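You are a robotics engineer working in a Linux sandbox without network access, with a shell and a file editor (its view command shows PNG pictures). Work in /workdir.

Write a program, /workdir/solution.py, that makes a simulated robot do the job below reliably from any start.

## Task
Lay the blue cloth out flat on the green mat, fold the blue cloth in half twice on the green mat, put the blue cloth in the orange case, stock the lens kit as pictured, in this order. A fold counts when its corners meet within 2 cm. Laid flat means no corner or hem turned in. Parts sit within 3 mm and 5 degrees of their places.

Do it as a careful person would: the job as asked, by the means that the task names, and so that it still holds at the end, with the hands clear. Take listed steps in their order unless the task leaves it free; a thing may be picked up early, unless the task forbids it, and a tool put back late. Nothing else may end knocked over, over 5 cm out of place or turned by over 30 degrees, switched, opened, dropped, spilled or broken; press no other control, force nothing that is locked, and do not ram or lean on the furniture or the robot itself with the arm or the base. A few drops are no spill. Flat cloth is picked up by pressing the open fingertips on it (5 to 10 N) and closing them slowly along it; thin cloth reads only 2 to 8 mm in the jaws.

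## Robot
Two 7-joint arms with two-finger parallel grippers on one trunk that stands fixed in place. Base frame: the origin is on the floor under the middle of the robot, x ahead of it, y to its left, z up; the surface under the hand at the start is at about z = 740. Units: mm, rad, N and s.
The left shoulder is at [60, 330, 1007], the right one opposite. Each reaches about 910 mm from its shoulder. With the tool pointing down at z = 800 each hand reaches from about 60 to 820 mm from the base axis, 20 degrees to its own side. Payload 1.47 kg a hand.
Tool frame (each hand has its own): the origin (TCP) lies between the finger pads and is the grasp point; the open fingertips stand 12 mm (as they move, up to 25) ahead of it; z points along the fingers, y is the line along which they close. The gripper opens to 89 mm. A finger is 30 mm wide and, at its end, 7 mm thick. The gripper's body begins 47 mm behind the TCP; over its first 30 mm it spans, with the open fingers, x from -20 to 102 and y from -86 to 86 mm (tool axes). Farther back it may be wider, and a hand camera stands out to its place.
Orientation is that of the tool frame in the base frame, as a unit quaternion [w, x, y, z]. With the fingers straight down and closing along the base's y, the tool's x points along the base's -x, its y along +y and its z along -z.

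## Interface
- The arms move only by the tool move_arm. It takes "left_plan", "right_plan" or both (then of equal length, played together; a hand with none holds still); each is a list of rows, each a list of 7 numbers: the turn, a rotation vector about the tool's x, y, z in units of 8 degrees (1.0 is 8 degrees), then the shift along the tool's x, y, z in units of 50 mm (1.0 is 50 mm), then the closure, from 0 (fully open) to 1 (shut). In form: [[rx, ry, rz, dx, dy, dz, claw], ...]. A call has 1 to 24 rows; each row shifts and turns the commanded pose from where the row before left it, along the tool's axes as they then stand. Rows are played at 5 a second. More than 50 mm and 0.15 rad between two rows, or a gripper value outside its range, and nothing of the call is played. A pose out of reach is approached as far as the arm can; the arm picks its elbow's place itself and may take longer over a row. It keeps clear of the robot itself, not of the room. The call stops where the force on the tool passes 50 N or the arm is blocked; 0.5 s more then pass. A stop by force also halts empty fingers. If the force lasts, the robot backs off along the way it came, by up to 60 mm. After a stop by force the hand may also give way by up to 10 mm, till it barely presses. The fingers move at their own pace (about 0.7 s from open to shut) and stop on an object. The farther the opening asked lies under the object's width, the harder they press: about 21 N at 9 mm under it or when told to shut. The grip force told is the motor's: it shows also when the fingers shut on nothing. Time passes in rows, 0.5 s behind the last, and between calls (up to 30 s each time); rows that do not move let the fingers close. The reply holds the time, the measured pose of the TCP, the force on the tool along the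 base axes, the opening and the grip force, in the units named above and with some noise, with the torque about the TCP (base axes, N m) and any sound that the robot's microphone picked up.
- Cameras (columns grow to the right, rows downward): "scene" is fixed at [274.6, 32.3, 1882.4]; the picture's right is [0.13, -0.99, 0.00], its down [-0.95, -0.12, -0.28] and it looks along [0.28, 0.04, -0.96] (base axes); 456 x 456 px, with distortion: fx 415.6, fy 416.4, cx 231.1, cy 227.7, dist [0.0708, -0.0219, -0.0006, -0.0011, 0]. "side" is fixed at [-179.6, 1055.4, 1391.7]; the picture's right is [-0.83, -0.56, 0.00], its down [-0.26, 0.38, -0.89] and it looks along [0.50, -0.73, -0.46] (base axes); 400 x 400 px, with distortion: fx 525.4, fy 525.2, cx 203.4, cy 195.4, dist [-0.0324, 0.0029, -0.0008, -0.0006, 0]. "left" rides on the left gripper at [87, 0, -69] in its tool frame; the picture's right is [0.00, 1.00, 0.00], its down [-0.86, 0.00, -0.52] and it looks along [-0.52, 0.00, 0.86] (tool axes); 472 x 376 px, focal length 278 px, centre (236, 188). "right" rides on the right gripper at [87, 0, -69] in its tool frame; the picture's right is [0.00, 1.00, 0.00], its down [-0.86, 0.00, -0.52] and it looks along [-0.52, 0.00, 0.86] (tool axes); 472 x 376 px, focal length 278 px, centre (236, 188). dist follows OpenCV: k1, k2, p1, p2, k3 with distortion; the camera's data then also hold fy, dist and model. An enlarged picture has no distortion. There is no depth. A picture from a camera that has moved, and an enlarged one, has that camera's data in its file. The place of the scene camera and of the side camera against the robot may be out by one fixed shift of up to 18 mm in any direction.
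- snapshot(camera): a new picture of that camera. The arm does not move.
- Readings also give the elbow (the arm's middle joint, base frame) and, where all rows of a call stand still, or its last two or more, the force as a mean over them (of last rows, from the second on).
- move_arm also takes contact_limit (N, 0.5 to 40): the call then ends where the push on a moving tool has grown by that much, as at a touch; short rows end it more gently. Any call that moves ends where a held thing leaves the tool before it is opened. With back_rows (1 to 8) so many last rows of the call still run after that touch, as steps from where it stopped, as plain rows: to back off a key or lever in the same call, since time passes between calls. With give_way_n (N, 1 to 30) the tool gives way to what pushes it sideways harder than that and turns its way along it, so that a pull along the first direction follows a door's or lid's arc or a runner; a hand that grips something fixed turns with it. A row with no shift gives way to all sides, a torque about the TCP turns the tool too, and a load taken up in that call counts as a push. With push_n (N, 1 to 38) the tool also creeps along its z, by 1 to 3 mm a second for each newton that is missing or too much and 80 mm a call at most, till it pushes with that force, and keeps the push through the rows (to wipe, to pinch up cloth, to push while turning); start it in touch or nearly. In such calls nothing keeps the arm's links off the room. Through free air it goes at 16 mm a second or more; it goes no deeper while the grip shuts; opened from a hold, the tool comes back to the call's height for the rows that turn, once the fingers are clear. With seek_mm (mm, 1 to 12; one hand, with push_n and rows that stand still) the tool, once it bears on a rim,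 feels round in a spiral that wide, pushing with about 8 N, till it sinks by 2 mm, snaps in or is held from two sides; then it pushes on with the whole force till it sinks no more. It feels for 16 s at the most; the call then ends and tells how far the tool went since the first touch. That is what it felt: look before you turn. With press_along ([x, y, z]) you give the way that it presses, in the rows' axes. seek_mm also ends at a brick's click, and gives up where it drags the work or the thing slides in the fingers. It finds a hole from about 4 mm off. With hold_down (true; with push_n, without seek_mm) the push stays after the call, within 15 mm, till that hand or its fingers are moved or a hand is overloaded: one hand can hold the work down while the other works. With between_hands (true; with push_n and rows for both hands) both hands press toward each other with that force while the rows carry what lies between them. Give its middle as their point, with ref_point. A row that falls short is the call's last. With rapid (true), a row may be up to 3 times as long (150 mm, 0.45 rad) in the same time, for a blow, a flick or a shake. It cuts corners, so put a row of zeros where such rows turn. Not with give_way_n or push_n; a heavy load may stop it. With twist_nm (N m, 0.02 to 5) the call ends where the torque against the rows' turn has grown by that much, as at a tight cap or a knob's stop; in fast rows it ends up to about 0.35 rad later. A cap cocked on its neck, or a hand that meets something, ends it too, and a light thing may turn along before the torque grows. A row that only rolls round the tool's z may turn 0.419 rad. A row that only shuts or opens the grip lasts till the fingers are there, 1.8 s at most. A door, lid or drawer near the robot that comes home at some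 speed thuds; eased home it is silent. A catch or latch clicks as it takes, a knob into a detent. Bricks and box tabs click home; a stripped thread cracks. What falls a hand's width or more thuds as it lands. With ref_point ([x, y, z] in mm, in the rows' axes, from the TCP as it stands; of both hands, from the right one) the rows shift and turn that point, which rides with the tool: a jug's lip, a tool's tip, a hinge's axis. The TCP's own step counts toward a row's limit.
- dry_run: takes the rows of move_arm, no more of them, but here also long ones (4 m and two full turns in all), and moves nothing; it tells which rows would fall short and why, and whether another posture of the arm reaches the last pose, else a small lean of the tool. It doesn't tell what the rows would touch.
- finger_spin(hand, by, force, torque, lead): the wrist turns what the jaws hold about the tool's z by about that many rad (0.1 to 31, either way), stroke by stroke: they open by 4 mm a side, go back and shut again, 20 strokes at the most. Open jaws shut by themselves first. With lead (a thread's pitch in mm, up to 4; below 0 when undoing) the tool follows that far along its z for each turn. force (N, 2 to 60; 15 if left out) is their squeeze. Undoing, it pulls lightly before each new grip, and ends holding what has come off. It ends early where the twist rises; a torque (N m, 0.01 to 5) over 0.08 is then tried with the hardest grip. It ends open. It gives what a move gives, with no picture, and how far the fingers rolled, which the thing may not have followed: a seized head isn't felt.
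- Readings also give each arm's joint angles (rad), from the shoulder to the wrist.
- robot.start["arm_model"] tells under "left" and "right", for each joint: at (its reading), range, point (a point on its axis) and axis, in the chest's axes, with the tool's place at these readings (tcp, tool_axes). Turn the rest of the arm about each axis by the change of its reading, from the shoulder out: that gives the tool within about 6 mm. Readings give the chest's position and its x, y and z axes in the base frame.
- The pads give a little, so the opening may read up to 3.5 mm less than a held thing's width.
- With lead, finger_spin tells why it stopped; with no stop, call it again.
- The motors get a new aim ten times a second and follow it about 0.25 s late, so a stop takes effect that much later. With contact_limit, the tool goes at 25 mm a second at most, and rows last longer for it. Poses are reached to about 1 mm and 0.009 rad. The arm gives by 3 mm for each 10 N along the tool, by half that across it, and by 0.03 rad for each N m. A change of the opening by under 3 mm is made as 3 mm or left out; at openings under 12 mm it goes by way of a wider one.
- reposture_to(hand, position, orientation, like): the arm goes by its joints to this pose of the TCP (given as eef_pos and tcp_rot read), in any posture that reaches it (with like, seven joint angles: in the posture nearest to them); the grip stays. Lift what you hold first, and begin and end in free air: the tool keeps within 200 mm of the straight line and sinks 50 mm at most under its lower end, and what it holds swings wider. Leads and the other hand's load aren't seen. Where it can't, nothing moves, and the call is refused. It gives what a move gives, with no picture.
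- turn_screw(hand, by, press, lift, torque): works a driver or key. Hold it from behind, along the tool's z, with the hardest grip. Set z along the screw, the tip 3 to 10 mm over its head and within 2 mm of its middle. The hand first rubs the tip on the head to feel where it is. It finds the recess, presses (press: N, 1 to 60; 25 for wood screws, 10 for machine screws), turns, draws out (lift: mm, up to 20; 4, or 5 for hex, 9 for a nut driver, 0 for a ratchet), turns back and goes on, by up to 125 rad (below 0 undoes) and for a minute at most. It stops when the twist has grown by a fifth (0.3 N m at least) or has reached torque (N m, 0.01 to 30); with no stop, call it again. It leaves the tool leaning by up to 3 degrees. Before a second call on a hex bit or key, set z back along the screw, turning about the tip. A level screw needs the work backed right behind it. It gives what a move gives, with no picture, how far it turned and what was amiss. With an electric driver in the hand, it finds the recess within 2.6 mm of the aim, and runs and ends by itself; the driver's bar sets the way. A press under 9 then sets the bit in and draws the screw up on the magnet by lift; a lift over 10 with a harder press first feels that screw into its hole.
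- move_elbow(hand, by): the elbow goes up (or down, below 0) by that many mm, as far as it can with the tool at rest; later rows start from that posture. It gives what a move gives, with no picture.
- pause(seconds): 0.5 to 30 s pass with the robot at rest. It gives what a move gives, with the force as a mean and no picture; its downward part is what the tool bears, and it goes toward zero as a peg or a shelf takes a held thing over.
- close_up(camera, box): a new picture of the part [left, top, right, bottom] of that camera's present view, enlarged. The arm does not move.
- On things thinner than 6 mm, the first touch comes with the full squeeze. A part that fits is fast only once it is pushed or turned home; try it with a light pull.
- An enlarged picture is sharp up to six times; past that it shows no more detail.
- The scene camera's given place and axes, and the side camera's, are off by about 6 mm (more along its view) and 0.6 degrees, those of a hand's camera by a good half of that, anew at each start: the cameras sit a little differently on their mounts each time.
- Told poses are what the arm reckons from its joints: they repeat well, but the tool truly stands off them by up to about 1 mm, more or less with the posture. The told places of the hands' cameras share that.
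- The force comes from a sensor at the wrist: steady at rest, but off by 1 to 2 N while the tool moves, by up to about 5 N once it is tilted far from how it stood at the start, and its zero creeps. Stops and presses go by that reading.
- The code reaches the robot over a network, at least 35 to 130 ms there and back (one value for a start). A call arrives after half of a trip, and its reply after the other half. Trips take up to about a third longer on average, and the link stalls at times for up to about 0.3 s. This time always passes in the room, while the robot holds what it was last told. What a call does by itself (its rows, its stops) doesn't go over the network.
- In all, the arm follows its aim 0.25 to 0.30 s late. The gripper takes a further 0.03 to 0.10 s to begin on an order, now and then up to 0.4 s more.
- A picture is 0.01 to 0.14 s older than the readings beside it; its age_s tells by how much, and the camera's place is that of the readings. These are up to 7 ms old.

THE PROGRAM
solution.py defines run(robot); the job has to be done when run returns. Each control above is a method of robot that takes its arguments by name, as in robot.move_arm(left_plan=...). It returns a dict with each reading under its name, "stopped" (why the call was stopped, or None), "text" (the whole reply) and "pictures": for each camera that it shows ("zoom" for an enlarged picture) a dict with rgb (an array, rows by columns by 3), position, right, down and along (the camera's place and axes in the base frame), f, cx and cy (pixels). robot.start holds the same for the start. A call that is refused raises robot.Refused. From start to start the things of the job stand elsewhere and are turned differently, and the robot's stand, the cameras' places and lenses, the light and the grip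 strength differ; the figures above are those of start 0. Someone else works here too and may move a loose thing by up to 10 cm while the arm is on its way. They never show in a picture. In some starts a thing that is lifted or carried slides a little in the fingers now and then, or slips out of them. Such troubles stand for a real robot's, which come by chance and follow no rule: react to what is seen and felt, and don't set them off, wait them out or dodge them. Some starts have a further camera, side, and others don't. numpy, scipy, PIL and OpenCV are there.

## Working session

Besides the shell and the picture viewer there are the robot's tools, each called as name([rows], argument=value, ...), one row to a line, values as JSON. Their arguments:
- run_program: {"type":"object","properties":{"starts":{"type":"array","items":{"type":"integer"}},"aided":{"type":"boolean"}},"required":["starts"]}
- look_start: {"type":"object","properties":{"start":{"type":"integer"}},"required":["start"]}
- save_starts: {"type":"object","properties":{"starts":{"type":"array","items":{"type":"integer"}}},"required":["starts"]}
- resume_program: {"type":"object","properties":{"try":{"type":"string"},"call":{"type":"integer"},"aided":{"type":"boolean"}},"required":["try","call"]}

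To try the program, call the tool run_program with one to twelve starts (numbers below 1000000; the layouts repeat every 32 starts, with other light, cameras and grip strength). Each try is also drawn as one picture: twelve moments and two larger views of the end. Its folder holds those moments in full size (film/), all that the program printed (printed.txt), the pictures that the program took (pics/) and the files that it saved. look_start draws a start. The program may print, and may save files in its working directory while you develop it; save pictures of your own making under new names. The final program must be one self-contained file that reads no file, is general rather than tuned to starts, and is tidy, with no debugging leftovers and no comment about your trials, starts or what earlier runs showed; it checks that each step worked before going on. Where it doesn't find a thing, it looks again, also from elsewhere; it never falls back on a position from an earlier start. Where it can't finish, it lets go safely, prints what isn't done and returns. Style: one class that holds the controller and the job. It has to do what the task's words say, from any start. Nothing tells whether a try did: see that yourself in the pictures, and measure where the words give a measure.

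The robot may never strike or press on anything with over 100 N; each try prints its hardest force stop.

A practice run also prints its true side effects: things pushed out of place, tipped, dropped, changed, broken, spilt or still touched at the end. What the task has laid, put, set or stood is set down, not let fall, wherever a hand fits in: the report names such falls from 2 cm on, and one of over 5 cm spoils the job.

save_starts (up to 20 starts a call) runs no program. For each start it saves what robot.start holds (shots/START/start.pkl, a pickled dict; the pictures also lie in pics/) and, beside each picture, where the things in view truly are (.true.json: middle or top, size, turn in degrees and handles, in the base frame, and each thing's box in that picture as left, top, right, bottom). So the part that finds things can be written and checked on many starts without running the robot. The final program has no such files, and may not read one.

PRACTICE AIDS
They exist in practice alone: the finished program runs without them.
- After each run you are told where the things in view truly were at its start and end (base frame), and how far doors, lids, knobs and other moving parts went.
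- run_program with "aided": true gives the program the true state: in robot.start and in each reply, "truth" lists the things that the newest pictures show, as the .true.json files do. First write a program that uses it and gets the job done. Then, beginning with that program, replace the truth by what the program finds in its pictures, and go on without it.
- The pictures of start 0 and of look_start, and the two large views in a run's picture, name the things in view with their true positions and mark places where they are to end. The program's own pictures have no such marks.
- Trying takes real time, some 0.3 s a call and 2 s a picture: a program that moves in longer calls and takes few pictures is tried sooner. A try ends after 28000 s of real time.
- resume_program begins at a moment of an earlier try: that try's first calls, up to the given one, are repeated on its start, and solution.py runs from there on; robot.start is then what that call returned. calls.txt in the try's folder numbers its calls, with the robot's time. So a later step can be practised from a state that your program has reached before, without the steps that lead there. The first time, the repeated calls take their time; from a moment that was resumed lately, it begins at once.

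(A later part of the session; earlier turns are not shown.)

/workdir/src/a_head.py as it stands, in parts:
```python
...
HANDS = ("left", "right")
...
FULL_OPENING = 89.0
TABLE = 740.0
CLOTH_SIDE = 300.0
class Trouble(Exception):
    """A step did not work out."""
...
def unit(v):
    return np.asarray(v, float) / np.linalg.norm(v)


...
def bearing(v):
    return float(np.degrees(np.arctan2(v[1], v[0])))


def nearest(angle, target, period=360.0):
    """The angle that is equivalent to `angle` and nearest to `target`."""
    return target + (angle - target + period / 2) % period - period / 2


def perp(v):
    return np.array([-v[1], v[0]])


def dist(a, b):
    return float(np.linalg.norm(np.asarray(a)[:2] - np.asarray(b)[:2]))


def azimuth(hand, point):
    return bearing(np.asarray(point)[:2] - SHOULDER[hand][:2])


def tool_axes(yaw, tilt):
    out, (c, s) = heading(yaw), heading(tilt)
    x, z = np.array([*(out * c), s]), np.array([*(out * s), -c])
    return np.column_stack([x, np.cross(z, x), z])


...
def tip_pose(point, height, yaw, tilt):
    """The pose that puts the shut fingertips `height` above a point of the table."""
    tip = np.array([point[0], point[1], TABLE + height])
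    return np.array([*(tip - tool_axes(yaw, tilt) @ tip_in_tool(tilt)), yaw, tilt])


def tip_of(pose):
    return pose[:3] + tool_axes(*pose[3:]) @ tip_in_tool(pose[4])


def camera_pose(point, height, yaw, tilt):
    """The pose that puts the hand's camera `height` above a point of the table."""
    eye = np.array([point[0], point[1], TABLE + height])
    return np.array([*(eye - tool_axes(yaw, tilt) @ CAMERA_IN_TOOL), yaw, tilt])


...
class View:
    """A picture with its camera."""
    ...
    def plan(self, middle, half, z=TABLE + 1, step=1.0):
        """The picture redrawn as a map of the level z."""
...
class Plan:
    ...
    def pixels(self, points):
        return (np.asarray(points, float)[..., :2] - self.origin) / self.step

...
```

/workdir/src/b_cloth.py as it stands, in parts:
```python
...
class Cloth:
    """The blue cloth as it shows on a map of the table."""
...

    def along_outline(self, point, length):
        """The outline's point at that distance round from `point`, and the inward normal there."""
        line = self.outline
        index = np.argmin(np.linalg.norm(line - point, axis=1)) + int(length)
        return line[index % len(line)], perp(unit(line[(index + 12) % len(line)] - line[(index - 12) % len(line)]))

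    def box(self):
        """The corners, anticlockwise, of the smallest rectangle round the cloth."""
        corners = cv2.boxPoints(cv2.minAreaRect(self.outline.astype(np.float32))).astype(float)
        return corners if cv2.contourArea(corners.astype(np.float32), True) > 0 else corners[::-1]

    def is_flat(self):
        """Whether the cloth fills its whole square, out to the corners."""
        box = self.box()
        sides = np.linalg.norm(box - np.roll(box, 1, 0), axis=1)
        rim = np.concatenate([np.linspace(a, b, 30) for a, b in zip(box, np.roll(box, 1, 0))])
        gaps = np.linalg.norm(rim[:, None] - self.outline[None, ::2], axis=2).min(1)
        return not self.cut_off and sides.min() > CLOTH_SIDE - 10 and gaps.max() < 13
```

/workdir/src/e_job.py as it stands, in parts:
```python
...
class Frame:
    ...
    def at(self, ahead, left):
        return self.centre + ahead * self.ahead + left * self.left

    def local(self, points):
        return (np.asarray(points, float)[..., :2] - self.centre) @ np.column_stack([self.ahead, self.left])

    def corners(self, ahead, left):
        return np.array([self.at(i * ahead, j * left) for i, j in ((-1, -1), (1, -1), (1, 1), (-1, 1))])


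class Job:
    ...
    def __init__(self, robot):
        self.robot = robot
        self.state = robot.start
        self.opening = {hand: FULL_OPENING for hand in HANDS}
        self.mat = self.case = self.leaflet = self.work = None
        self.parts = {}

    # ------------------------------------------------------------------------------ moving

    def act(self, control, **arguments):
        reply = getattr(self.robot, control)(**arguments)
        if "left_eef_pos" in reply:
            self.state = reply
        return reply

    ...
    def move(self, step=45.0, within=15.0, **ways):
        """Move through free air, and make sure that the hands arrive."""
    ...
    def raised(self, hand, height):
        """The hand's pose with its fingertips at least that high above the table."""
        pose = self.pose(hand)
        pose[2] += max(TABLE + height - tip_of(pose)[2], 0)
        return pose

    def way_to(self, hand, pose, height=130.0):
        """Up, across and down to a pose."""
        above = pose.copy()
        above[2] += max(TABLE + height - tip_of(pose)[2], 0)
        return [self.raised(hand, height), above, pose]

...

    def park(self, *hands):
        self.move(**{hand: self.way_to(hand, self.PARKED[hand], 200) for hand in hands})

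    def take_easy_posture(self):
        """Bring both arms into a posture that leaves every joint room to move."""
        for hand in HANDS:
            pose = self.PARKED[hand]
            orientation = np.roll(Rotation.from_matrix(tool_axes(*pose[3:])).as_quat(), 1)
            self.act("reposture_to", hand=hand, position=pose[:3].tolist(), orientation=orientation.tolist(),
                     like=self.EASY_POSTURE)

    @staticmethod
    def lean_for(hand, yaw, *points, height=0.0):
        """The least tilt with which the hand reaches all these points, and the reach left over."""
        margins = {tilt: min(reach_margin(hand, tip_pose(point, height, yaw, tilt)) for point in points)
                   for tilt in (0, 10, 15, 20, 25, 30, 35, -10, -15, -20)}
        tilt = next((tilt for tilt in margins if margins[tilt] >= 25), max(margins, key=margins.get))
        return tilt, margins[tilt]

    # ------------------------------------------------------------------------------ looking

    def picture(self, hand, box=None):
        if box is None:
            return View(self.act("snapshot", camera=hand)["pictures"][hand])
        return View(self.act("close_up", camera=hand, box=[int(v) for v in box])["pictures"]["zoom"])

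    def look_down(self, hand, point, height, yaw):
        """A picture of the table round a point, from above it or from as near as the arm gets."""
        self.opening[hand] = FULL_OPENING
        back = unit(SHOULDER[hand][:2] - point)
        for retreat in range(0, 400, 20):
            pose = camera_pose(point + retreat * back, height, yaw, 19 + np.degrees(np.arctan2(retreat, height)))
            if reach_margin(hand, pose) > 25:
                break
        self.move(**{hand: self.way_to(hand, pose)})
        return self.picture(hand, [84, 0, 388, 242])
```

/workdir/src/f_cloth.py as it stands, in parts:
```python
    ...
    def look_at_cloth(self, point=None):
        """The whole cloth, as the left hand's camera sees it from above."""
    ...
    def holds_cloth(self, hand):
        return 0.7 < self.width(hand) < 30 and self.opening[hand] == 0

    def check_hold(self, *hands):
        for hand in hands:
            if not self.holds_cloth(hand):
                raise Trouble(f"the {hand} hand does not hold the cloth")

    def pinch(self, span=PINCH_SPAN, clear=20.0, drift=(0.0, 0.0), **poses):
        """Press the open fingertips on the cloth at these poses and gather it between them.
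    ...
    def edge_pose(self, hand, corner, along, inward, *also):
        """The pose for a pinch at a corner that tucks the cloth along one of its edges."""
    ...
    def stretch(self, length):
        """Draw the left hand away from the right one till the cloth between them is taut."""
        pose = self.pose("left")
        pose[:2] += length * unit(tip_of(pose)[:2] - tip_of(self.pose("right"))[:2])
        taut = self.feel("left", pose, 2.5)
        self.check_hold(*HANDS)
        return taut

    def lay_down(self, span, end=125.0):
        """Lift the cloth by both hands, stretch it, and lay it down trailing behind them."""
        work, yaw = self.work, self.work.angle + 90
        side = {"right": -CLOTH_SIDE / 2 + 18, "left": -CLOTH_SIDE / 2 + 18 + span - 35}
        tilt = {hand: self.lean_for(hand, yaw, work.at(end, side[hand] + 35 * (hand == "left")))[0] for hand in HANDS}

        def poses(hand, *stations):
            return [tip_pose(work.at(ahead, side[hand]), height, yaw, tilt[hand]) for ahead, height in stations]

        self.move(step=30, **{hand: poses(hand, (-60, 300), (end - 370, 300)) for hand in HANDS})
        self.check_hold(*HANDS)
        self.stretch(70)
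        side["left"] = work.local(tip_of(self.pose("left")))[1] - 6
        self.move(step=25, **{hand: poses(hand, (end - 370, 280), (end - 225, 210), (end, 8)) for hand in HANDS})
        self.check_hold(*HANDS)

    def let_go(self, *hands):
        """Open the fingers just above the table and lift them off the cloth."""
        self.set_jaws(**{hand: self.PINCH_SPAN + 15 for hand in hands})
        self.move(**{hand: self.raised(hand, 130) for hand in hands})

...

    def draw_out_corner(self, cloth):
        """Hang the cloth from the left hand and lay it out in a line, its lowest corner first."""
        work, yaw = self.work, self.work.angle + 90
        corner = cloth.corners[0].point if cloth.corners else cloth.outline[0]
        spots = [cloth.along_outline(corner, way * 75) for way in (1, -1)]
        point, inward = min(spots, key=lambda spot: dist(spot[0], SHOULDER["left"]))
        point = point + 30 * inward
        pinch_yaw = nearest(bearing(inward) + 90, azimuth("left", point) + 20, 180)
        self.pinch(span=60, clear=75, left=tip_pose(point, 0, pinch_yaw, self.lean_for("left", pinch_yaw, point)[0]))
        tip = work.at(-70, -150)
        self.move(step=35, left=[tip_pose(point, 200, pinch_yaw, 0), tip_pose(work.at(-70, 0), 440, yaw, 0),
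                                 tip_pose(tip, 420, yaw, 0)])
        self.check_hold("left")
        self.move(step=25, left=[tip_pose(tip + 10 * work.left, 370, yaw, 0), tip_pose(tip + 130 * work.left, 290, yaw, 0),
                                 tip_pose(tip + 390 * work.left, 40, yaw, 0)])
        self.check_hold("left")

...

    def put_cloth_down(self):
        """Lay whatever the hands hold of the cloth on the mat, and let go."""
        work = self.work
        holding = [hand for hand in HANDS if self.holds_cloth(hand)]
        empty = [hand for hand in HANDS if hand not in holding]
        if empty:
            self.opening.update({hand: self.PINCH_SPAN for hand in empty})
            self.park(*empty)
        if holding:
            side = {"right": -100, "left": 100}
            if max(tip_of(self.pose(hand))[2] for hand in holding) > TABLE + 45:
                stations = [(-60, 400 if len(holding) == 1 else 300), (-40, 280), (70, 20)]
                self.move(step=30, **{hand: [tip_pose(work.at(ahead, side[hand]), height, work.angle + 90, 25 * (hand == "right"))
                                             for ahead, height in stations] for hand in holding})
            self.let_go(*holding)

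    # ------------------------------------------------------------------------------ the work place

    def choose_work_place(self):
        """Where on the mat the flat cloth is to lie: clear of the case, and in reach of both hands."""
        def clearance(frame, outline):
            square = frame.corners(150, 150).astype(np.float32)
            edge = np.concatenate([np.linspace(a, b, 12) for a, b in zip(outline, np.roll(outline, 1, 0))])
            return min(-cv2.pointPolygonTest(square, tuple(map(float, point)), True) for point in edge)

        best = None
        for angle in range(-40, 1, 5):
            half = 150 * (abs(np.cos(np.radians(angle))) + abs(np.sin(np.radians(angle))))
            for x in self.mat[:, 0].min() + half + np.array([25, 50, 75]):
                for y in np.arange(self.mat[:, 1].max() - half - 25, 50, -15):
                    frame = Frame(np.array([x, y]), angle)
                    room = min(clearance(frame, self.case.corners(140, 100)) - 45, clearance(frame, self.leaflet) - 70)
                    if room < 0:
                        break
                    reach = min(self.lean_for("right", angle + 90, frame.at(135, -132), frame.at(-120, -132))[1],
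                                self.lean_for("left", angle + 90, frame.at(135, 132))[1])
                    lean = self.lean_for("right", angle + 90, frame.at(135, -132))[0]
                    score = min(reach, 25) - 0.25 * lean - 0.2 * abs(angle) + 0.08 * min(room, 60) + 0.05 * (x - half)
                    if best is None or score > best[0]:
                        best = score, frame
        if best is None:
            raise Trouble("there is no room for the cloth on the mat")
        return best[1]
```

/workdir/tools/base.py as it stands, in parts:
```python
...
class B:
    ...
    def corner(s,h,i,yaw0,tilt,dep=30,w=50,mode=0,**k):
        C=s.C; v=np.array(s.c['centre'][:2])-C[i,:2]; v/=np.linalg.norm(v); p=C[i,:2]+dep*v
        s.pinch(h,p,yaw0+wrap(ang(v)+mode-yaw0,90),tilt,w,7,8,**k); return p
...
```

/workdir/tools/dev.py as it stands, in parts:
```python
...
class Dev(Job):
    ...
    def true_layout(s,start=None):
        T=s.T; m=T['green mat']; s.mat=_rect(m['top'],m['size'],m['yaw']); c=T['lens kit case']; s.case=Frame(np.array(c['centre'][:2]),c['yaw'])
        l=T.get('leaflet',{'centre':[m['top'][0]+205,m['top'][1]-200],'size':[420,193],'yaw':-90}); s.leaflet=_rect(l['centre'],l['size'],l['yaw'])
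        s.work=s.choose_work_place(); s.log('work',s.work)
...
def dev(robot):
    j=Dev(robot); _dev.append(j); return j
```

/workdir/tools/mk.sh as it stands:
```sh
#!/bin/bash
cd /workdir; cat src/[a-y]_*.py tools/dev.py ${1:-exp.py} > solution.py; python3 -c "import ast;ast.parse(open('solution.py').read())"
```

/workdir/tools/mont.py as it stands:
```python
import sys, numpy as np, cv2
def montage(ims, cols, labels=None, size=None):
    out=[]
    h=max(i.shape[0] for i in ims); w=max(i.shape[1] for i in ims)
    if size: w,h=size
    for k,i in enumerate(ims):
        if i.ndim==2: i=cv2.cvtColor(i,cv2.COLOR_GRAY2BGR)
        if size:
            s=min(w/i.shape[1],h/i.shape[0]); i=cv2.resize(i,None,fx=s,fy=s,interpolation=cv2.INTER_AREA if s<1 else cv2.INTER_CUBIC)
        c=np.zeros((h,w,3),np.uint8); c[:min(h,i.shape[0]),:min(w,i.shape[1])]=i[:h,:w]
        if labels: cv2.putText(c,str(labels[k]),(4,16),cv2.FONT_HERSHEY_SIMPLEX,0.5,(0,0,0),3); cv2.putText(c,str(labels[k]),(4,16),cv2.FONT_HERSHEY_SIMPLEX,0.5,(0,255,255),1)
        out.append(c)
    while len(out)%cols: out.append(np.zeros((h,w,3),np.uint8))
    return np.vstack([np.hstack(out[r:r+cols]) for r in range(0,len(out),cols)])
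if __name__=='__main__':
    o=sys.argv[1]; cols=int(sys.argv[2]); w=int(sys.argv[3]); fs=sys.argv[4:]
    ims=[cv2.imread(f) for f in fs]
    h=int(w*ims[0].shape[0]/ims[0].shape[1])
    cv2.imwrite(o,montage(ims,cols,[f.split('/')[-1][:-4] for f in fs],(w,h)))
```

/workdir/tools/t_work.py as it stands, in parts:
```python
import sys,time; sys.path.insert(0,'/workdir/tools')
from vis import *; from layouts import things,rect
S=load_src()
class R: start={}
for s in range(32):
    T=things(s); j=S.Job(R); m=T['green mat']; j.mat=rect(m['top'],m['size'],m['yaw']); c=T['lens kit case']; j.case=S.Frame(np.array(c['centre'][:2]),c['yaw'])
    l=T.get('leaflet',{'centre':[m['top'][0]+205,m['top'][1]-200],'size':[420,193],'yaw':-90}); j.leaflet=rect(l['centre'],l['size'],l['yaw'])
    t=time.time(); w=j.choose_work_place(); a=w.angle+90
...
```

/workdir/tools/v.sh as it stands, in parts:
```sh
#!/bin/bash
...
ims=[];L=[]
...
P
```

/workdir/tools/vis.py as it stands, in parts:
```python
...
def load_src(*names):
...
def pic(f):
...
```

View /workdir/view/a.png

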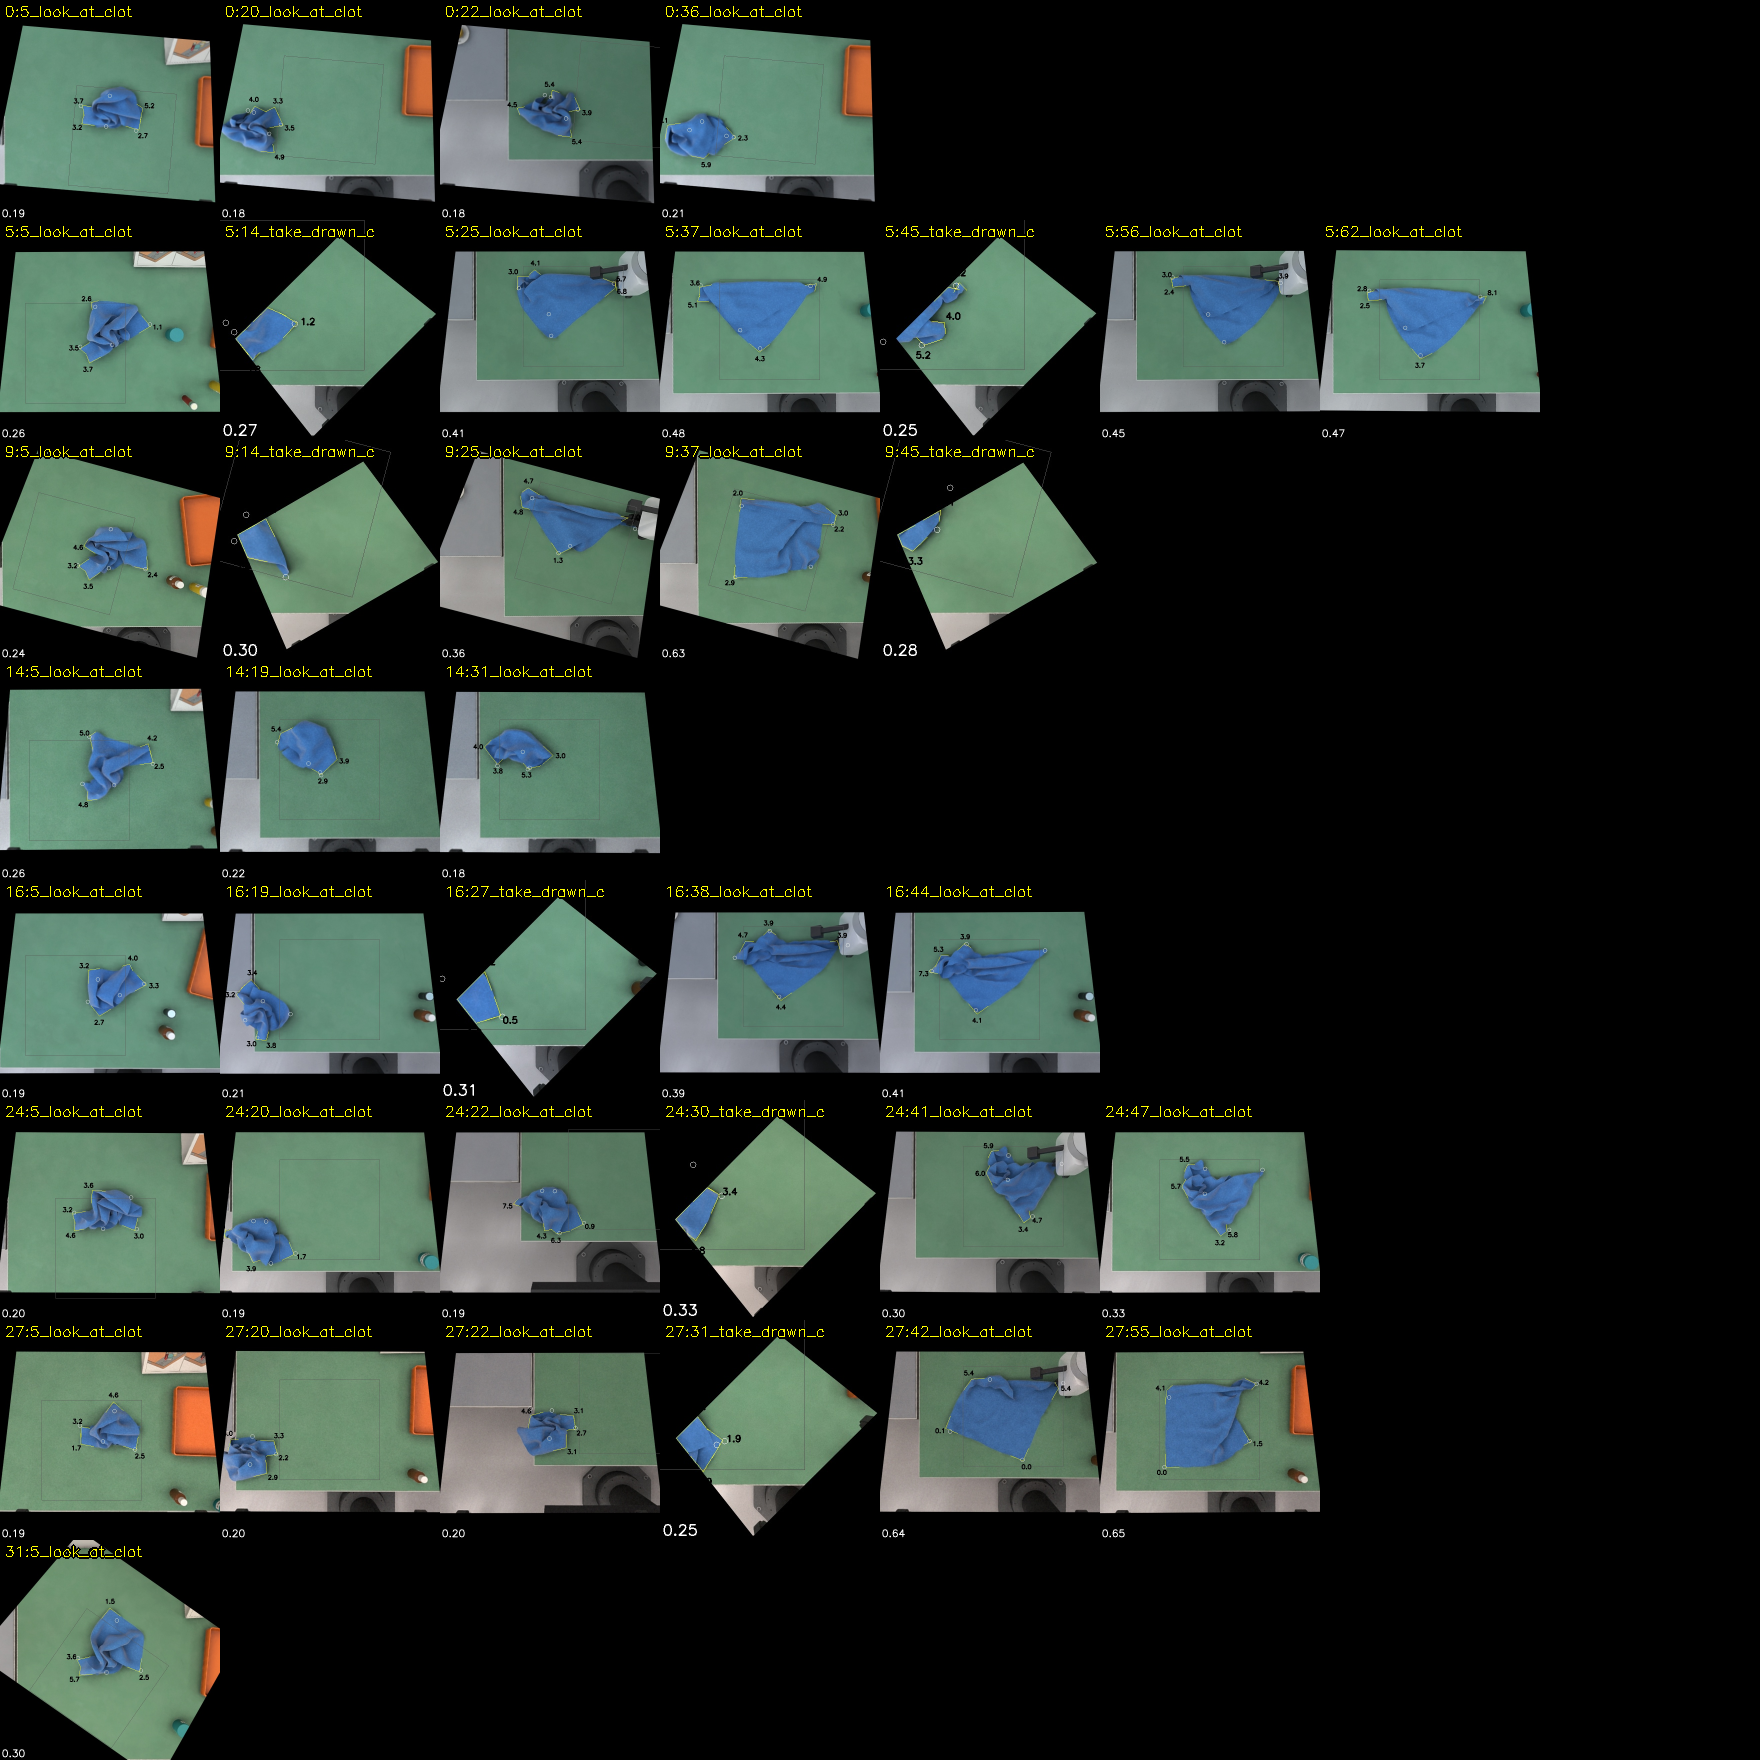

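```bash
cd /workdir && python3 - <<'E'
import re
s=open('src/e_job.py').read()
s=s.replace('''    def park(self, *hands):
        self.move(**{hand: self.way_to(hand, self.PARKED[hand], 200) for hand in hands})

    def take_easy_posture(self):
        """Bring both arms into a posture that leaves every joint room to move."""
        for hand in HANDS:
            pose = self.PARKED[hand]
            orientation = np.roll(Rotation.from_matrix(tool_axes(*pose[3:])).as_quat(), 1)
            self.act("reposture_to", hand=hand, position=pose[:3].tolist(), orientation=orientation.tolist(),
                     like=self.EASY_POSTURE)
''','''    def park(self, *hands):
        for hand in hands:
            try:
                self.move(**{hand: self.way_to(hand, self.PARKED[hand])})
            except Trouble:
                self.take_easy_posture(hand)

    def take_easy_posture(self, hand):
        """Park an arm in a posture that leaves every joint room to move."""
        pose = self.PARKED[hand]
        orientation = np.roll(Rotation.from_matrix(tool_axes(*pose[3:])).as_quat(), 1)
        self.act("reposture_to", hand=hand, position=pose[:3].tolist(), orientation=orientation.tolist(),
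                 like=self.EASY_POSTURE)
''')
s=s.replace("for tilt in (0, 10, 15, 20, 25, 30, 35, -10, -15, -20)}","for tilt in (0, 10, 15, 20, 25, 30, 35, 40, -10, -15, -20)}")
s=s.replace('''    # ------------------------------------------------------------------------------ looking
''','''    def reaching(self, hand, point, height, yaw):
        """The pose for the fingertips above a point, leaning as much as the reach asks for."""
        return tip_pose(point, height, yaw, self.lean_for(hand, yaw, point, height=height)[0])

    # ------------------------------------------------------------------------------ looking
''')
s=s.replace('''        self.move(**{hand: self.way_to(hand, pose)})
        return self.picture(hand, [84, 0, 388, 242])
''','''        self.move(**{hand: self.way_to(hand, pose)})
        return self.picture(hand, [84, 0, 388, 242])

    def look_from(self, hand, eye, height, point):
        """A picture of a point of the table, with the hand's camera that high above `eye`."""
        self.opening[hand] = FULL_OPENING
        tilt = 22 + np.degrees(np.arctan2(dist(eye, point), height))
        self.move(**{hand: self.way_to(hand, camera_pose(eye, height, bearing(point - eye), tilt))})
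        return self.picture(hand)
''')
open('src/e_job.py','w').write(s)

s=open('src/f_cloth.py').read()
a=s.index('    def lay_down('); b=s.index('    def let_go(')
s=s[:a]+'''    def lay_down(self, span, right=-132.0, end=125.0):
        """Lift the cloth by both hands, stretch it, and lay it down trailing behind them."""
        work, yaw = self.work, self.work.angle + 90
        side = {"right": right, "left": right + span - 35}
        tilt = {hand: self.lean_for(hand, yaw, work.at(end, side[hand] + 35 * (hand == "left")))[0] for hand in HANDS}

        def poses(hand, *stations):
            return [tip_pose(work.at(ahead, side[hand]), height, yaw, tilt[hand]) for ahead, height in stations]

        self.move(step=30, **{hand: poses(hand, (-90, 300), (end - 370, 300)) for hand in HANDS})
        self.check_hold(*HANDS)
        self.stretch(35 + max(CLOTH_SIDE - span, 35))
        side["left"] = work.local(tip_of(self.pose("left")))[1] - 6
        self.move(step=25, **{hand: poses(hand, (end - 370, 280), (end - 225, 210), (end, 8)) for hand in HANDS})
        self.check_hold(*HANDS)

'''+s[b:]
a=s.index('    def draw_out_corner('); b=s.index('    def put_cloth_down(')
s=s[:a]+'''    def draw_out(self, cloth):
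        """Hang the cloth from the left hand by a corner, and lay it out in a line, lowest corner first."""
        work = self.work
        grips = [(corner.doubt, corner.point + 30 * corner.inward, corner.inward) for corner in cloth.corners]
        grips += [(20, point + 30 * inward, inward) for point, inward in map(cloth.along_outline, cloth.outline[::90])]
        choices = []
        for doubt, point, inward in grips:
            yaw = nearest(bearing(inward) + 90, azimuth("left", point), 180)
            tilt, margin = self.lean_for("left", yaw, point)
            if margin > 10:
                choices.append((doubt + self.chance.uniform(0, 0.5), tip_pose(point, 0, yaw, tilt)))
        if not choices:
            raise Trouble("the cloth is out of reach")
        self.pinch(clear=60, left=min(choices, key=lambda choice: choice[0])[1])
        stations = [(-40, 300), (-170, 430), (-150, 375), (-20, 300), (225, 30)]
        way = [self.reaching("left", work.at(-20, side), height, work.angle) for side, height in stations]
        self.move(step=35, left=[self.raised("left", 110), *way[:2]])
        self.check_hold("left")
        self.move(step=25, left=way[2:])
        self.check_hold("left")

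    def take_side_edge(self):
        """Pinch the drawn-out cloth with the right hand half-way along an edge of its trailing corner.

        Stretched between that point and the opposite corner, the cloth lets two neighbouring
        corners hang free. Returns the distance between the hands, or None if no edge lies free.
        """
        work, held = self.work, tip_of(self.pose("left"))[:2]
        cloth = Cloth(self.look_from("right", work.at(-60, -150), 330, work.at(-20, -50)).plan(work.at(-20, -20), 250))
        tips = [corner for corner in cloth.corners if dist(corner.point, held) > 270 and corner.doubt < 5]
        if not tips:
            return None
        tip = max(tips, key=lambda corner: dist(corner.point, held) - 15 * corner.doubt)
        axis = unit(held - tip.point)
        spots = []
        for way, edge, run in zip((1, -1), tip.edges, tip.lengths):
            length = np.clip(run - 15, 100, 150)
            point, inward = cloth.along_outline(tip.point, way * length)
            point = point + 26 * inward
            spots.append((min(run, 170) + abs((point - tip.point) @ perp(axis)) - 400 * cloth.creased(point, 35), point))
        point = max(spots, key=lambda spot: spot[0])[1]
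        yaw = nearest(bearing(held - point), work.angle + 90)
        self.pinch(clear=35, right=self.reaching("right", point, 0, yaw))
        return dist(point, held)

    def free_edge(self, cloth):
        """The poses for both hands at two neighbouring corners that lie free, if there are such."""
        good = [corner for corner in cloth.corners if corner.doubt < 3.2]
        pairs = []
        for right in good:
            for left in good:
                span = left.point - right.point
                if 190 < np.linalg.norm(span) < CLOTH_SIDE + 15 and unit(span) @ self.work.left > 0.65:
                    facing = min(right.edges[1] @ unit(span), -left.edges[0] @ unit(span))
                    if facing > 0.75:
                        pairs.append((right.doubt + left.doubt + 8 * (1 - facing), right, left))
        for _, right, left in sorted(pairs, key=lambda pair: pair[0]):
            try:
                return {"right": self.edge_pose("right", right.point, right.edges[1], right.edges[0]),
                        "left": self.edge_pose("left", left.point, left.edges[0], left.edges[1])}
            except Trouble:
                continue
        return None

    def open_cloth(self, cloth):
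        """One go at opening the cloth further."""
        poses = self.free_edge(cloth)
        if poses:
            self.pinch(**poses)
            self.lay_down(dist(*map(tip_of, poses.values())))
        else:
            self.draw_out(cloth)
            span = self.take_side_edge()
            if span:
                self.lay_down(span, right=-90)
        self.put_cloth_down()

    def lay_flat(self, cloth):
        for _ in range(10):
            try:
                self.open_cloth(cloth)
            except Trouble as trouble:
                print("Laying the cloth flat:", trouble)
                self.put_cloth_down()
            cloth = self.look_at_cloth()
            if cloth.is_flat():
                return cloth
        raise Trouble("the cloth does not lie flat")

'''+s[b:]
a=s.index('    def put_cloth_down('); b=s.index('    # ------------------------------------------------------------------------------ the work place')
s=s[:a]+'''    def put_cloth_down(self):
        """Lay whatever the hands hold of the cloth on the mat, let go, and clear the view."""
        work = self.work
        holding = [hand for hand in HANDS if self.holds_cloth(hand)]
        empty = [hand for hand in HANDS if hand not in holding]
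        self.opening.update({hand: FULL_OPENING for hand in empty})
        self.park(*empty)
        if holding:
            if max(tip_of(self.pose(hand))[2] for hand in holding) > TABLE + 45:
                side = {"right": -90, "left": 90}
                stations = [(-130, 400 if len(holding) == 1 else 300), (-110, 280), (70, 20)]
                self.move(step=30, **{hand: [self.reaching(hand, work.at(ahead, side[hand]), height, work.angle + 90)
                                             for ahead, height in stations] for hand in holding})
            self.let_go(*holding)
        if "right" in holding:
            self.park("right")

'''+s[b:]
s=s.replace('''np.arange(self.mat[:, 1].max() - half - 25, 50, -15)''','''np.arange(self.mat[:, 1].max() - 290, -50, -15)''')
s=s.replace('''score = min(reach, 25) - 0.25 * lean - 0.2 * abs(angle) + 0.08 * min(room, 60) + 0.05 * (x - half)''',
'''score = (min(reach, 25) - 0.1 * lean - 0.15 * abs(angle) + 0.05 * min(room, 60) + 0.05 * (x - half)
                             - 0.05 * abs(y - 160))''')
open('src/f_cloth.py','w').write(s)

s=open('src/b_cloth.py').read()
s=s.replace("def along_outline(self, point, length):","def along_outline(self, point, length=0):")
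s=s.replace('''    def box(self):''','''    def creased(self, point, radius):
        """The share of the cloth round a point that is creased."""
        near = cv2.circle(np.zeros_like(self.mask), self.plan.pixels(point).astype(int).tolist(), int(radius / self.plan.step), 1, -1)
        return (self.creases & (near > 0)).sum() / max((self.mask & near).sum(), 1)

    def box(self):''')
open('src/b_cloth.py','w').write(s)
s=open('src/e_job.py').read()
s=s.replace("        self.parts = {}\n","        self.parts = {}\n        self.chance = np.random.default_rng(0)\n")
open('src/e_job.py','w').write(s)
E
cat > exp.py <<'E'
def run(robot):
    j=dev(robot); [j.take_easy_posture(h) for h in HANDS]
    j.act('snapshot',camera='scene'); j.true_layout()
    cloth=j.look_at_cloth(np.array(j.T['blue cloth']['centre'][:2])); out=[]
    for i in range(4):
        try: j.open_cloth(cloth)
        except Trouble as t:
            out.append((j.n,str(t)[:60])); j.put_cloth_down()
        cloth=j.look_at_cloth(); out.append((j.n,j.T['blue cloth']['lies_open']))
        if cloth.is_flat(): out.append('FLAT'); break
    print(out,'%.0f'%(_time.time()-j.t0))
E
tools/mk.sh; python3 tools/t_work.py | awk '{printf "%s | ", $0} NR%3==0{print ""}'; cat > tools/t_c.py <<'E'
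import sys; sys.path.insert(0,'/workdir/tools')
from vis import *
S=load_src()
for f,c in (('runs/012_start27/pics/*','[530,200]'),('runs/012_start9/pics/*','[620,280]')):
    for p in sorted(glob.glob(f+'zoom.png'))[-3:]:
        try: cl=S.Cloth(S.View(pic(p)).plan(np.array(eval(c)),330))
        except Exception as e: continue
        print(p)
        for k in cl.corners[:3]: print('  ',k.point.round(),[round(S.bearing(e)) for e in k.edges],k.lengths,round(k.angle),round(k.blunt,1),round(k.clean),round(k.doubt,1))
E
python3 tools/t_c.py
```

```text
0 [540. 185.] 0 [15. 29.] [  0. 110.] 0 0.3s | 1 [590. 155.] 0 [35. 26.] [ 0. 59.] 1 0.5s | 2 [603. 185.] -5 [35. 30.] [ 0. 36.] 2 0.2s | 
3 [540. 165.] 0 [10. 28.] [  0. 109.] 1 0.1s | 4 [603. 150.] -5 [25. 27.] [ 0. 34.] 2 0.3s | 5 [490. 165.] 0 [ 0. 53.] [  0. 159.] 1 0.4s | 
6 [590. 165.] 0 [40. 27.] [ 0. 59.] 2 0.2s | 7 [640.  55.] 0 [40.  2.] [-20.   7.] 3 0.4s | 8 [540. 205.] 0 [20. 30.] [  0. 110.] 3 0.3s | 
9 [590. 165.] 0 [40. 27.] [ 0. 59.] 2 0.1s | 10 [540. 180.] 0 [15. 31.] [  0. 110.] 4 0.4s | 11 [603. 160.] -5 [30. 31.] [ 0. 35.] 3 0.4s | 
12 [553. 145.] -5 [ 0. 26.] [ 0. 83.] 1 0.4s | 13 [490. 165.] 0 [ 0. 53.] [  0. 159.] 2 0.3s | 14 [565.  -5.] 0 [ 0. 57.] [ 0. 54.] 0 0.2s | 
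15 [540. 160.] 0 [10. 30.] [  0. 109.] 4 0.4s | 16 [515. 145.] 0 [ 0. 43.] [  0. 133.] 2 0.2s | 17 [540. 175.] 0 [15. 34.] [  0. 110.] 2 0.4s | 
18 [540. 155.] 0 [10. 33.] [  0. 108.] 1 0.4s | 19 [603. 205.] -5 [40. 29.] [ 0. 36.] 2 0.4s | 20 [574. 315.] -15 [30. 36.] [ 0. 42.] 1 0.2s | 
21 [624. 295.] -15 [40. 26.] [30. 25.] 1 0.1s | 22 [490. 165.] 0 [ 0. 53.] [  0. 159.] 3 0.3s | 23 [540. 170.] 0 [10. 26.] [  0. 109.] 3 0.3s | 
24 [490. 165.] 0 [ 0. 53.] [  0. 159.] 1 0.3s | 25 [540. 155.] 0 [10. 33.] [  0. 108.] 4 0.4s | 26 [590. 155.] 0 [35. 26.] [ 0. 59.] 3 0.5s | 
27 [490. 180.] 0 [ 0. 45.] [  0. 160.] 1 0.1s | runs/012_start27/pics/042_zoom.png
   [399. 219.] [53, 149] [42. 62.] 96 2.3 29 1.9
   [446. 269.] [135, -143] [58. 34.] 82 0.9 46 2.1
   [403. 312.] [-142, -45] [82. 58.] 97 1.0 9 2.3
runs/012_start27/pics/058_zoom.png
   [357. 175.] [-23, 68] [178. 138.] 91 2.0 184 0.0
   [454. 408.] [-113, -22] [250. 102.] 91 2.7 114 0.1
   [574.  69.] [31, 149] [ 22. 118.] 118 1.2 10 5.4
runs/012_start27/pics/076_zoom.png
   [377. 337.] [-88, 0] [138. 238.] 88 1.1 140 0.0
   [454.  83.] [30, 119] [94. 22.] 89 0.9 60 1.5
   [607. 336.] [180, -49] [234.  26.] 131 0.5 76 4.1
runs/012_start9/pics/035_zoom.png
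   [590. 327.] [-65, 33] [ 42. 162.] 98 2.7 51 1.3
   [789. 419.] [128, -121] [22. 46.] 111 2.1 13 4.7
   [730. 437.] [-102, 9] [22. 34.] 111 1.5 10 4.8
runs/012_start9/pics/052_zoom.png
   [779. 362.] [174, -96] [206. 162.] 90 1.9 16 2.0
   [701.  83.] [-12, 91] [26. 34.] 104 0.9 56 2.2
   [539. 383.] [-86, -5] [126. 238.] 82 7.2 133 2.9
runs/012_start9/pics/063_zoom.png
   [532. 370.] [-45, 63] [66. 22.] 108 2.1 39 3.3
   [565. 400.] [-157, -60] [26. 94.] 96 0.6 9 3.4
   [614. 314.] [120, 171] [94. 22.] 51 6.0 41 7.1Traceback (most recent call last):
  File "/workdir/tools/t_work.py", line 8, in <module>
    t=time.time(); w=j.choose_work_place(); a=w.angle+90
                     ~~~~~~~~~~~~~~~~~~~^^
  File "sol", line 665, in choose_work_place
sol.Trouble: there is no room for the cloth on the mat
```

```bash
cd /workdir && python3 - <<'E'
s=open('src/f_cloth.py').read()
s=s.replace('''np.arange(self.mat[:, 1].max() - 290, -50, -15)''','''np.arange(self.mat[:, 1].max() - half - 40, -50, -15)''')
s=s.replace('''- 0.05 * abs(y - 160))''','''- 0.05 * abs(y - 160) - 0.15 * max(y + 290 - self.mat[:, 1].max(), 0))''')
s=s.replace('''        stations = [(-40, 300), (-170, 430), (-150, 375), (-20, 300), (225, 30)]
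        way = [self.reaching("left", work.at(-20, side), height, work.angle) for side, height in stations]
''','''        end = min(225, self.mat[:, 1].max() - 55 - work.centre[1])
        stations = [(end - 265, 300), (end - 395, 430), (end - 375, 375), (end - 245, 300), (end, 30)]
        way = [self.reaching("left", work.at(-20, side), height, work.angle) for side, height in stations]
''')
open('src/f_cloth.py','w').write(s)
E
tools/mk.sh; python3 tools/t_work.py | tail -13| awk '{printf "%s | ", $0} NR%3==0{print ""}'
```

```text
19 [603. 202.] -5 [40. 30.] [ 0. 36.] 2 0.7s | 20 [582. 313.] -20 [25. 38.] [ 0. 28.] 1 0.6s | 21 [632. 308.] -20 [35. 26.] [40. 27.] 1 0.5s | 
22 [490. 160.] 0 [ 0. 56.] [  0. 159.] 3 0.7s | 23 [540. 165.] 0 [10. 28.] [  0. 109.] 3 0.7s | 24 [490. 160.] 0 [ 0. 56.] [  0. 159.] 1 0.7s | 
25 [540. 165.] 0 [10. 28.] [  0. 109.] 4 0.7s | 26 [603. 152.] -5 [25. 26.] [ 0. 34.] 3 0.9s | 27 [490. 175.] 0 [ 0. 48.] [  0. 160.] 1 0.8s | 
28 [624. 296.] -15 [40. 25.] [30. 25.] 1 0.4s | 29 [590. 165.] 0 [40. 27.] [ 0. 59.] 2 0.7s | 30 [553. 142.] -5 [ 0. 27.] [ 0. 83.] 1 0.8s | 
31 [553. 297.] -5 [35. 27.] [ 0. 81.] 1 0.6s | 
```

run_program(starts=[0,5,14,24,31,27], aided=true)

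```text
start 0: the program ran to its end; ended at 207 s after 65 calls; force stops 0; side effects: none; picture: runs/013_start0/film.png
truly, at the start (base frame, mm): blue cloth middle [642.0, 220.0, 762.0], its own corners [[654.0, 307.0, 742.0], [592.0, 231.0, 741.0], [580.0, 141.0, 741.0], [684.0, 220.0, 741.0]], 19% lying open; green mat top [675.0, 55.0, 740.0], turned 90.0 degrees; orange case top [632.0, -132.0, 744.0], turned 87.0 degrees; lens kit case middle [629.0, -170.0, 754.0], turned -93.0 degrees; lens fluid bottle middle [407.0, -216.0, 778.0], turned -12.0 degrees; swab tube middle [437.0, -364.0, 781.0], turned 64.0 degrees; tissue pot middle [460.0, -151.0, 763.0], turned -72.0 degrees; pen torch middle [444.0, -263.0, 772.0], turned -169.0 degrees; pocket microscope middle [520.0, -369.0, 764.0], turned -96.0 degrees; leaflet middle [883.0, -145.0, 873.0], turned -87.0 degrees; guide frame middle [585.0, -670.0, 745.0], turned -94.0 degrees
truly, at the end (base frame, mm): blue cloth middle [567.0, 207.0, 742.0], its own corners [[632.0, 59.0, 745.0], [421.0, 65.0, 741.0], [436.0, 359.0, 741.0], [637.0, 337.0, 743.0]], 84% lying open; green mat top [675.0, 55.0, 740.0], turned 90.0 degrees; orange case top [632.0, -132.0, 744.0], turned 87.0 degrees; lens kit case middle [629.0, -170.0, 754.0], turned -93.0 degrees; lens fluid bottle middle [407.0, -216.0, 778.0], turned -12.0 degrees; swab tube middle [437.0, -364.0, 781.0], turned 64.0 degrees; tissue pot middle [460.0, -151.0, 763.0], turned -72.0 degrees; pen torch middle [444.0, -263.0, 772.0], turned -169.0 degrees; pocket microscope middle [520.0, -369.0, 764.0], turned -96.0 degrees
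[(26, 0.53), (39, 0.82), (52, 0.89), (65, 0.84)] 445

start 5: the program ran to its end; ended at 201 s after 65 calls; force stops 0; side effects: none; picture: runs/013_start5/film.png
truly, at the start (base frame, mm): blue cloth middle [560.0, 102.0, 763.0], its own corners [[509.0, 191.0, 744.0], [515.0, 95.0, 740.0], [576.0, -18.0, 741.0], [629.0, 146.0, 740.0]], 26% lying open; green mat top [625.0, 5.0, 740.0], turned 90.0 degrees; orange case top [594.0, -306.0, 744.0], turned 81.0 degrees; lens kit case middle [588.0, -344.0, 754.0], turned -99.0 degrees; lens fluid bottle middle [379.0, -378.0, 778.0], turned -163.0 degrees; swab tube middle [401.0, -202.0, 781.0], turned -69.0 degrees; tissue pot middle [550.0, -80.0, 763.0], turned 4.0 degrees; pen torch middle [362.0, -118.0, 772.0], turned -86.0 degrees; pocket microscope middle [414.0, -442.0, 764.0], turned 95.0 degrees
truly, at the end (base frame, mm): blue cloth middle [516.0, 169.0, 741.0], its own corners [[607.0, 23.0, 742.0], [614.0, 300.0, 742.0], [380.0, 325.0, 741.0], [369.0, 28.0, 741.0]], 89% lying open; green mat top [625.0, 5.0, 740.0], turned 90.0 degrees; orange case top [594.0, -306.0, 744.0], turned 81.0 degrees; lens kit case middle [588.0, -344.0, 754.0], turned -99.0 degrees; lens fluid bottle middle [379.0, -378.0, 778.0], turned -163.0 degrees; swab tube middle [401.0, -202.0, 781.0], turned -69.0 degrees; tissue pot middle [550.0, -80.0, 763.0], turned 4.0 degrees; pen torch middle [362.0, -118.0, 772.0], turned -86.0 degrees; pocket microscope middle [414.0, -442.0, 764.0], turned 95.0 degrees
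[(26, 0.5), (39, 0.66), (52, 0.88), (65, 0.89)] 440

start 14: the program ran to its end; ended at 166 s after 61 calls; force stops 0; side effects: none; picture: runs/013_start14/film.png
truly, at the start (base frame, mm): blue cloth middle [627.0, -12.0, 762.0], its own corners [[585.0, 70.0, 742.0], [581.0, -25.0, 741.0], [645.0, -141.0, 741.0], [726.0, 49.0, 741.0]], 26% lying open; green mat top [675.0, -195.0, 740.0], turned 90.0 degrees; orange case top [654.0, -460.0, 744.0], turned 82.0 degrees; lens kit case middle [649.0, -498.0, 754.0], turned -98.0 degrees; lens fluid bottle middle [440.0, -330.0, 778.0], turned 69.0 degrees; swab tube middle [527.0, -308.0, 781.0], turned -157.0 degrees; tissue pot middle [486.0, -400.0, 763.0], turned -135.0 degrees; pen torch middle [471.0, -605.0, 772.0], turned -140.0 degrees; pocket microscope middle [428.0, -512.0, 764.0], turned 123.0 degrees
truly, at the end (base frame, mm): blue cloth middle [500.0, 159.0, 761.0], its own corners [[543.0, 243.0, 741.0], [526.0, 90.0, 741.0], [495.0, 70.0, 744.0], [562.0, 193.0, 763.0]], 21% lying open; green mat top [675.0, -195.0, 740.0], turned 90.0 degrees; orange case top [654.0, -460.0, 744.0], turned 82.0 degrees; lens kit case middle [649.0, -498.0, 754.0], turned -98.0 degrees; lens fluid bottle middle [440.0, -330.0, 778.0], turned 69.0 degrees; swab tube middle [527.0, -308.0, 781.0], turned -157.0 degrees; tissue pot middle [486.0, -400.0, 763.0], turned -135.0 degrees; pen torch middle [471.0, -605.0, 772.0], turned -140.0 degrees; pocket microscope middle [428.0, -512.0, 764.0], turned 123.0 degrees
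[(19, 0.28), (33, 0.27), (47, 0.32), (61, 0.21)] 404

start 24: the program ran to its end; ended at 236 s after 82 calls; force stops 0; side effects: none; picture: runs/013_start24/film.png
truly, at the start (base frame, mm): blue cloth middle [605.0, 192.0, 761.0], its own corners [[596.0, 299.0, 741.0], [548.0, 212.0, 748.0], [547.0, 111.0, 741.0], [642.0, 128.0, 761.0]], 20% lying open; green mat top [625.0, 5.0, 740.0], turned 90.0 degrees; orange case top [616.0, -200.0, 744.0], turned 88.0 degrees; lens kit case middle [614.0, -239.0, 754.0], turned -92.0 degrees; lens fluid bottle middle [379.0, -240.0, 778.0], turned 46.0 degrees; swab tube middle [442.0, -325.0, 781.0], turned -116.0 degrees; tissue pot middle [346.0, -82.0, 763.0], turned 156.0 degrees; pen torch middle [322.0, -355.0, 772.0], turned -50.0 degrees; pocket microscope middle [478.0, -231.0, 764.0], turned 80.0 degrees
truly, at the end (base frame, mm): blue cloth middle [484.0, 237.0, 757.0], its own corners [[539.0, 183.0, 740.0], [465.0, 379.0, 756.0], [432.0, 247.0, 741.0], [479.0, 145.0, 741.0]], 38% lying open; green mat top [625.0, 5.0, 740.0], turned 90.0 degrees; orange case top [616.0, -200.0, 744.0], turned 88.0 degrees; lens kit case middle [614.0, -239.0, 754.0], turned -92.0 degrees; lens fluid bottle middle [379.0, -240.0, 778.0], turned 46.0 degrees; swab tube middle [442.0, -325.0, 781.0], turned -116.0 degrees; tissue pot middle [346.0, -82.0, 763.0], turned 156.0 degrees; pen torch middle [322.0, -355.0, 772.0], turned -50.0 degrees; pocket microscope middle [478.0, -231.0, 764.0], turned 80.0 degrees
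[(26, 0.49), (47, 0.5), (68, 0.36), (82, 0.38)] 572

start 31: the program ran to its end; ended at 218 s after 73 calls; force stops 0; side effects: none; picture: runs/013_start31/film.png
truly, at the start (base frame, mm): blue cloth middle [684.0, 369.0, 757.0], its own corners [[659.0, 464.0, 741.0], [616.0, 379.0, 741.0], [622.0, 276.0, 741.0], [772.0, 348.0, 741.0]], 30% lying open; green mat top [675.0, 155.0, 740.0], turned 90.0 degrees; orange case top [643.0, -14.0, 744.0], turned 85.0 degrees; lens kit case middle [639.0, -52.0, 754.0], turned -95.0 degrees; lens fluid bottle middle [468.0, -31.0, 778.0], turned -93.0 degrees; swab tube middle [431.0, -144.0, 781.0], turned 143.0 degrees; tissue pot middle [460.0, 159.0, 763.0], turned 14.0 degrees; pen torch middle [545.0, -286.0, 772.0], turned -119.0 degrees; pocket microscope middle [591.0, -293.0, 764.0], turned -14.0 degrees
truly, at the end (base frame, mm): blue cloth middle [622.0, 307.0, 745.0], its own corners [[652.0, 191.0, 741.0], [714.0, 428.0, 760.0], [470.0, 423.0, 746.0], [536.0, 138.0, 741.0]], 69% lying open; green mat top [675.0, 155.0, 740.0], turned 90.0 degrees; orange case top [643.0, -14.0, 744.0], turned 85.0 degrees; lens kit case middle [639.0, -52.0, 754.0], turned -95.0 degrees; lens fluid bottle middle [468.0, -31.0, 778.0], turned -93.0 degrees; swab tube middle [431.0, -144.0, 781.0], turned 143.0 degrees; tissue pot middle [459.0, 154.0, 763.0], turned 18.0 degrees; pen torch middle [545.0, -286.0, 772.0], turned -119.0 degrees; pocket microscope middle [591.0, -293.0, 764.0], turned -14.0 degrees; guide frame middle [585.0, -570.0, 745.0], turned -94.0 degrees
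[(26, 0.89), (39, 0.88), (52, 0.85), (73, 0.69)] 485

start 27: the program ran to its end; ended at 225 s after 75 calls; force stops 0; side effects: none; picture: runs/013_start27/film.png
truly, at the start (base frame, mm): blue cloth middle [551.0, 151.0, 758.0], its own corners [[564.0, 241.0, 747.0], [516.0, 172.0, 741.0], [492.0, 75.0, 741.0], [607.0, 137.0, 742.0]], 19% lying open; green mat top [625.0, 5.0, 740.0], turned 90.0 degrees; orange case top [577.0, -137.0, 744.0], turned 88.0 degrees; lens kit case middle [576.0, -176.0, 754.0], turned -92.0 degrees; lens fluid bottle middle [361.0, -43.0, 778.0], turned 4.0 degrees; swab tube middle [361.0, -321.0, 781.0], turned 7.0 degrees; tissue pot middle [328.0, -178.0, 763.0], turned 110.0 degrees; pen torch middle [397.0, -402.0, 772.0], turned -165.0 degrees; pocket microscope middle [352.0, -246.0, 764.0], turned -90.0 degrees
truly, at the end (base frame, mm): blue cloth middle [436.0, 303.0, 754.0], its own corners [[469.0, 364.0, 746.0], [411.0, 242.0, 740.0], [440.0, 156.0, 749.0], [477.0, 280.0, 747.0]], 27% lying open; green mat top [625.0, 5.0, 740.0], turned 90.0 degrees; orange case top [577.0, -137.0, 744.0], turned 88.0 degrees; lens kit case middle [576.0, -176.0, 754.0], turned -92.0 degrees; lens fluid bottle middle [361.0, -43.0, 778.0], turned 4.0 degrees; swab tube middle [361.0, -321.0, 781.0], turned 7.0 degrees; tissue pot middle [328.0, -178.0, 763.0], turned 110.0 degrees; pen torch middle [397.0, -402.0, 772.0], turned -165.0 degrees; pocket microscope middle [352.0, -246.0, 764.0], turned -90.0 degrees
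[(26, 0.68), (47, 0.59), (61, 0.33), (75, 0.27)] 521
```

```bash
cd /workdir && tools/v.sh 8 220 8
```

```text
(no output)
```

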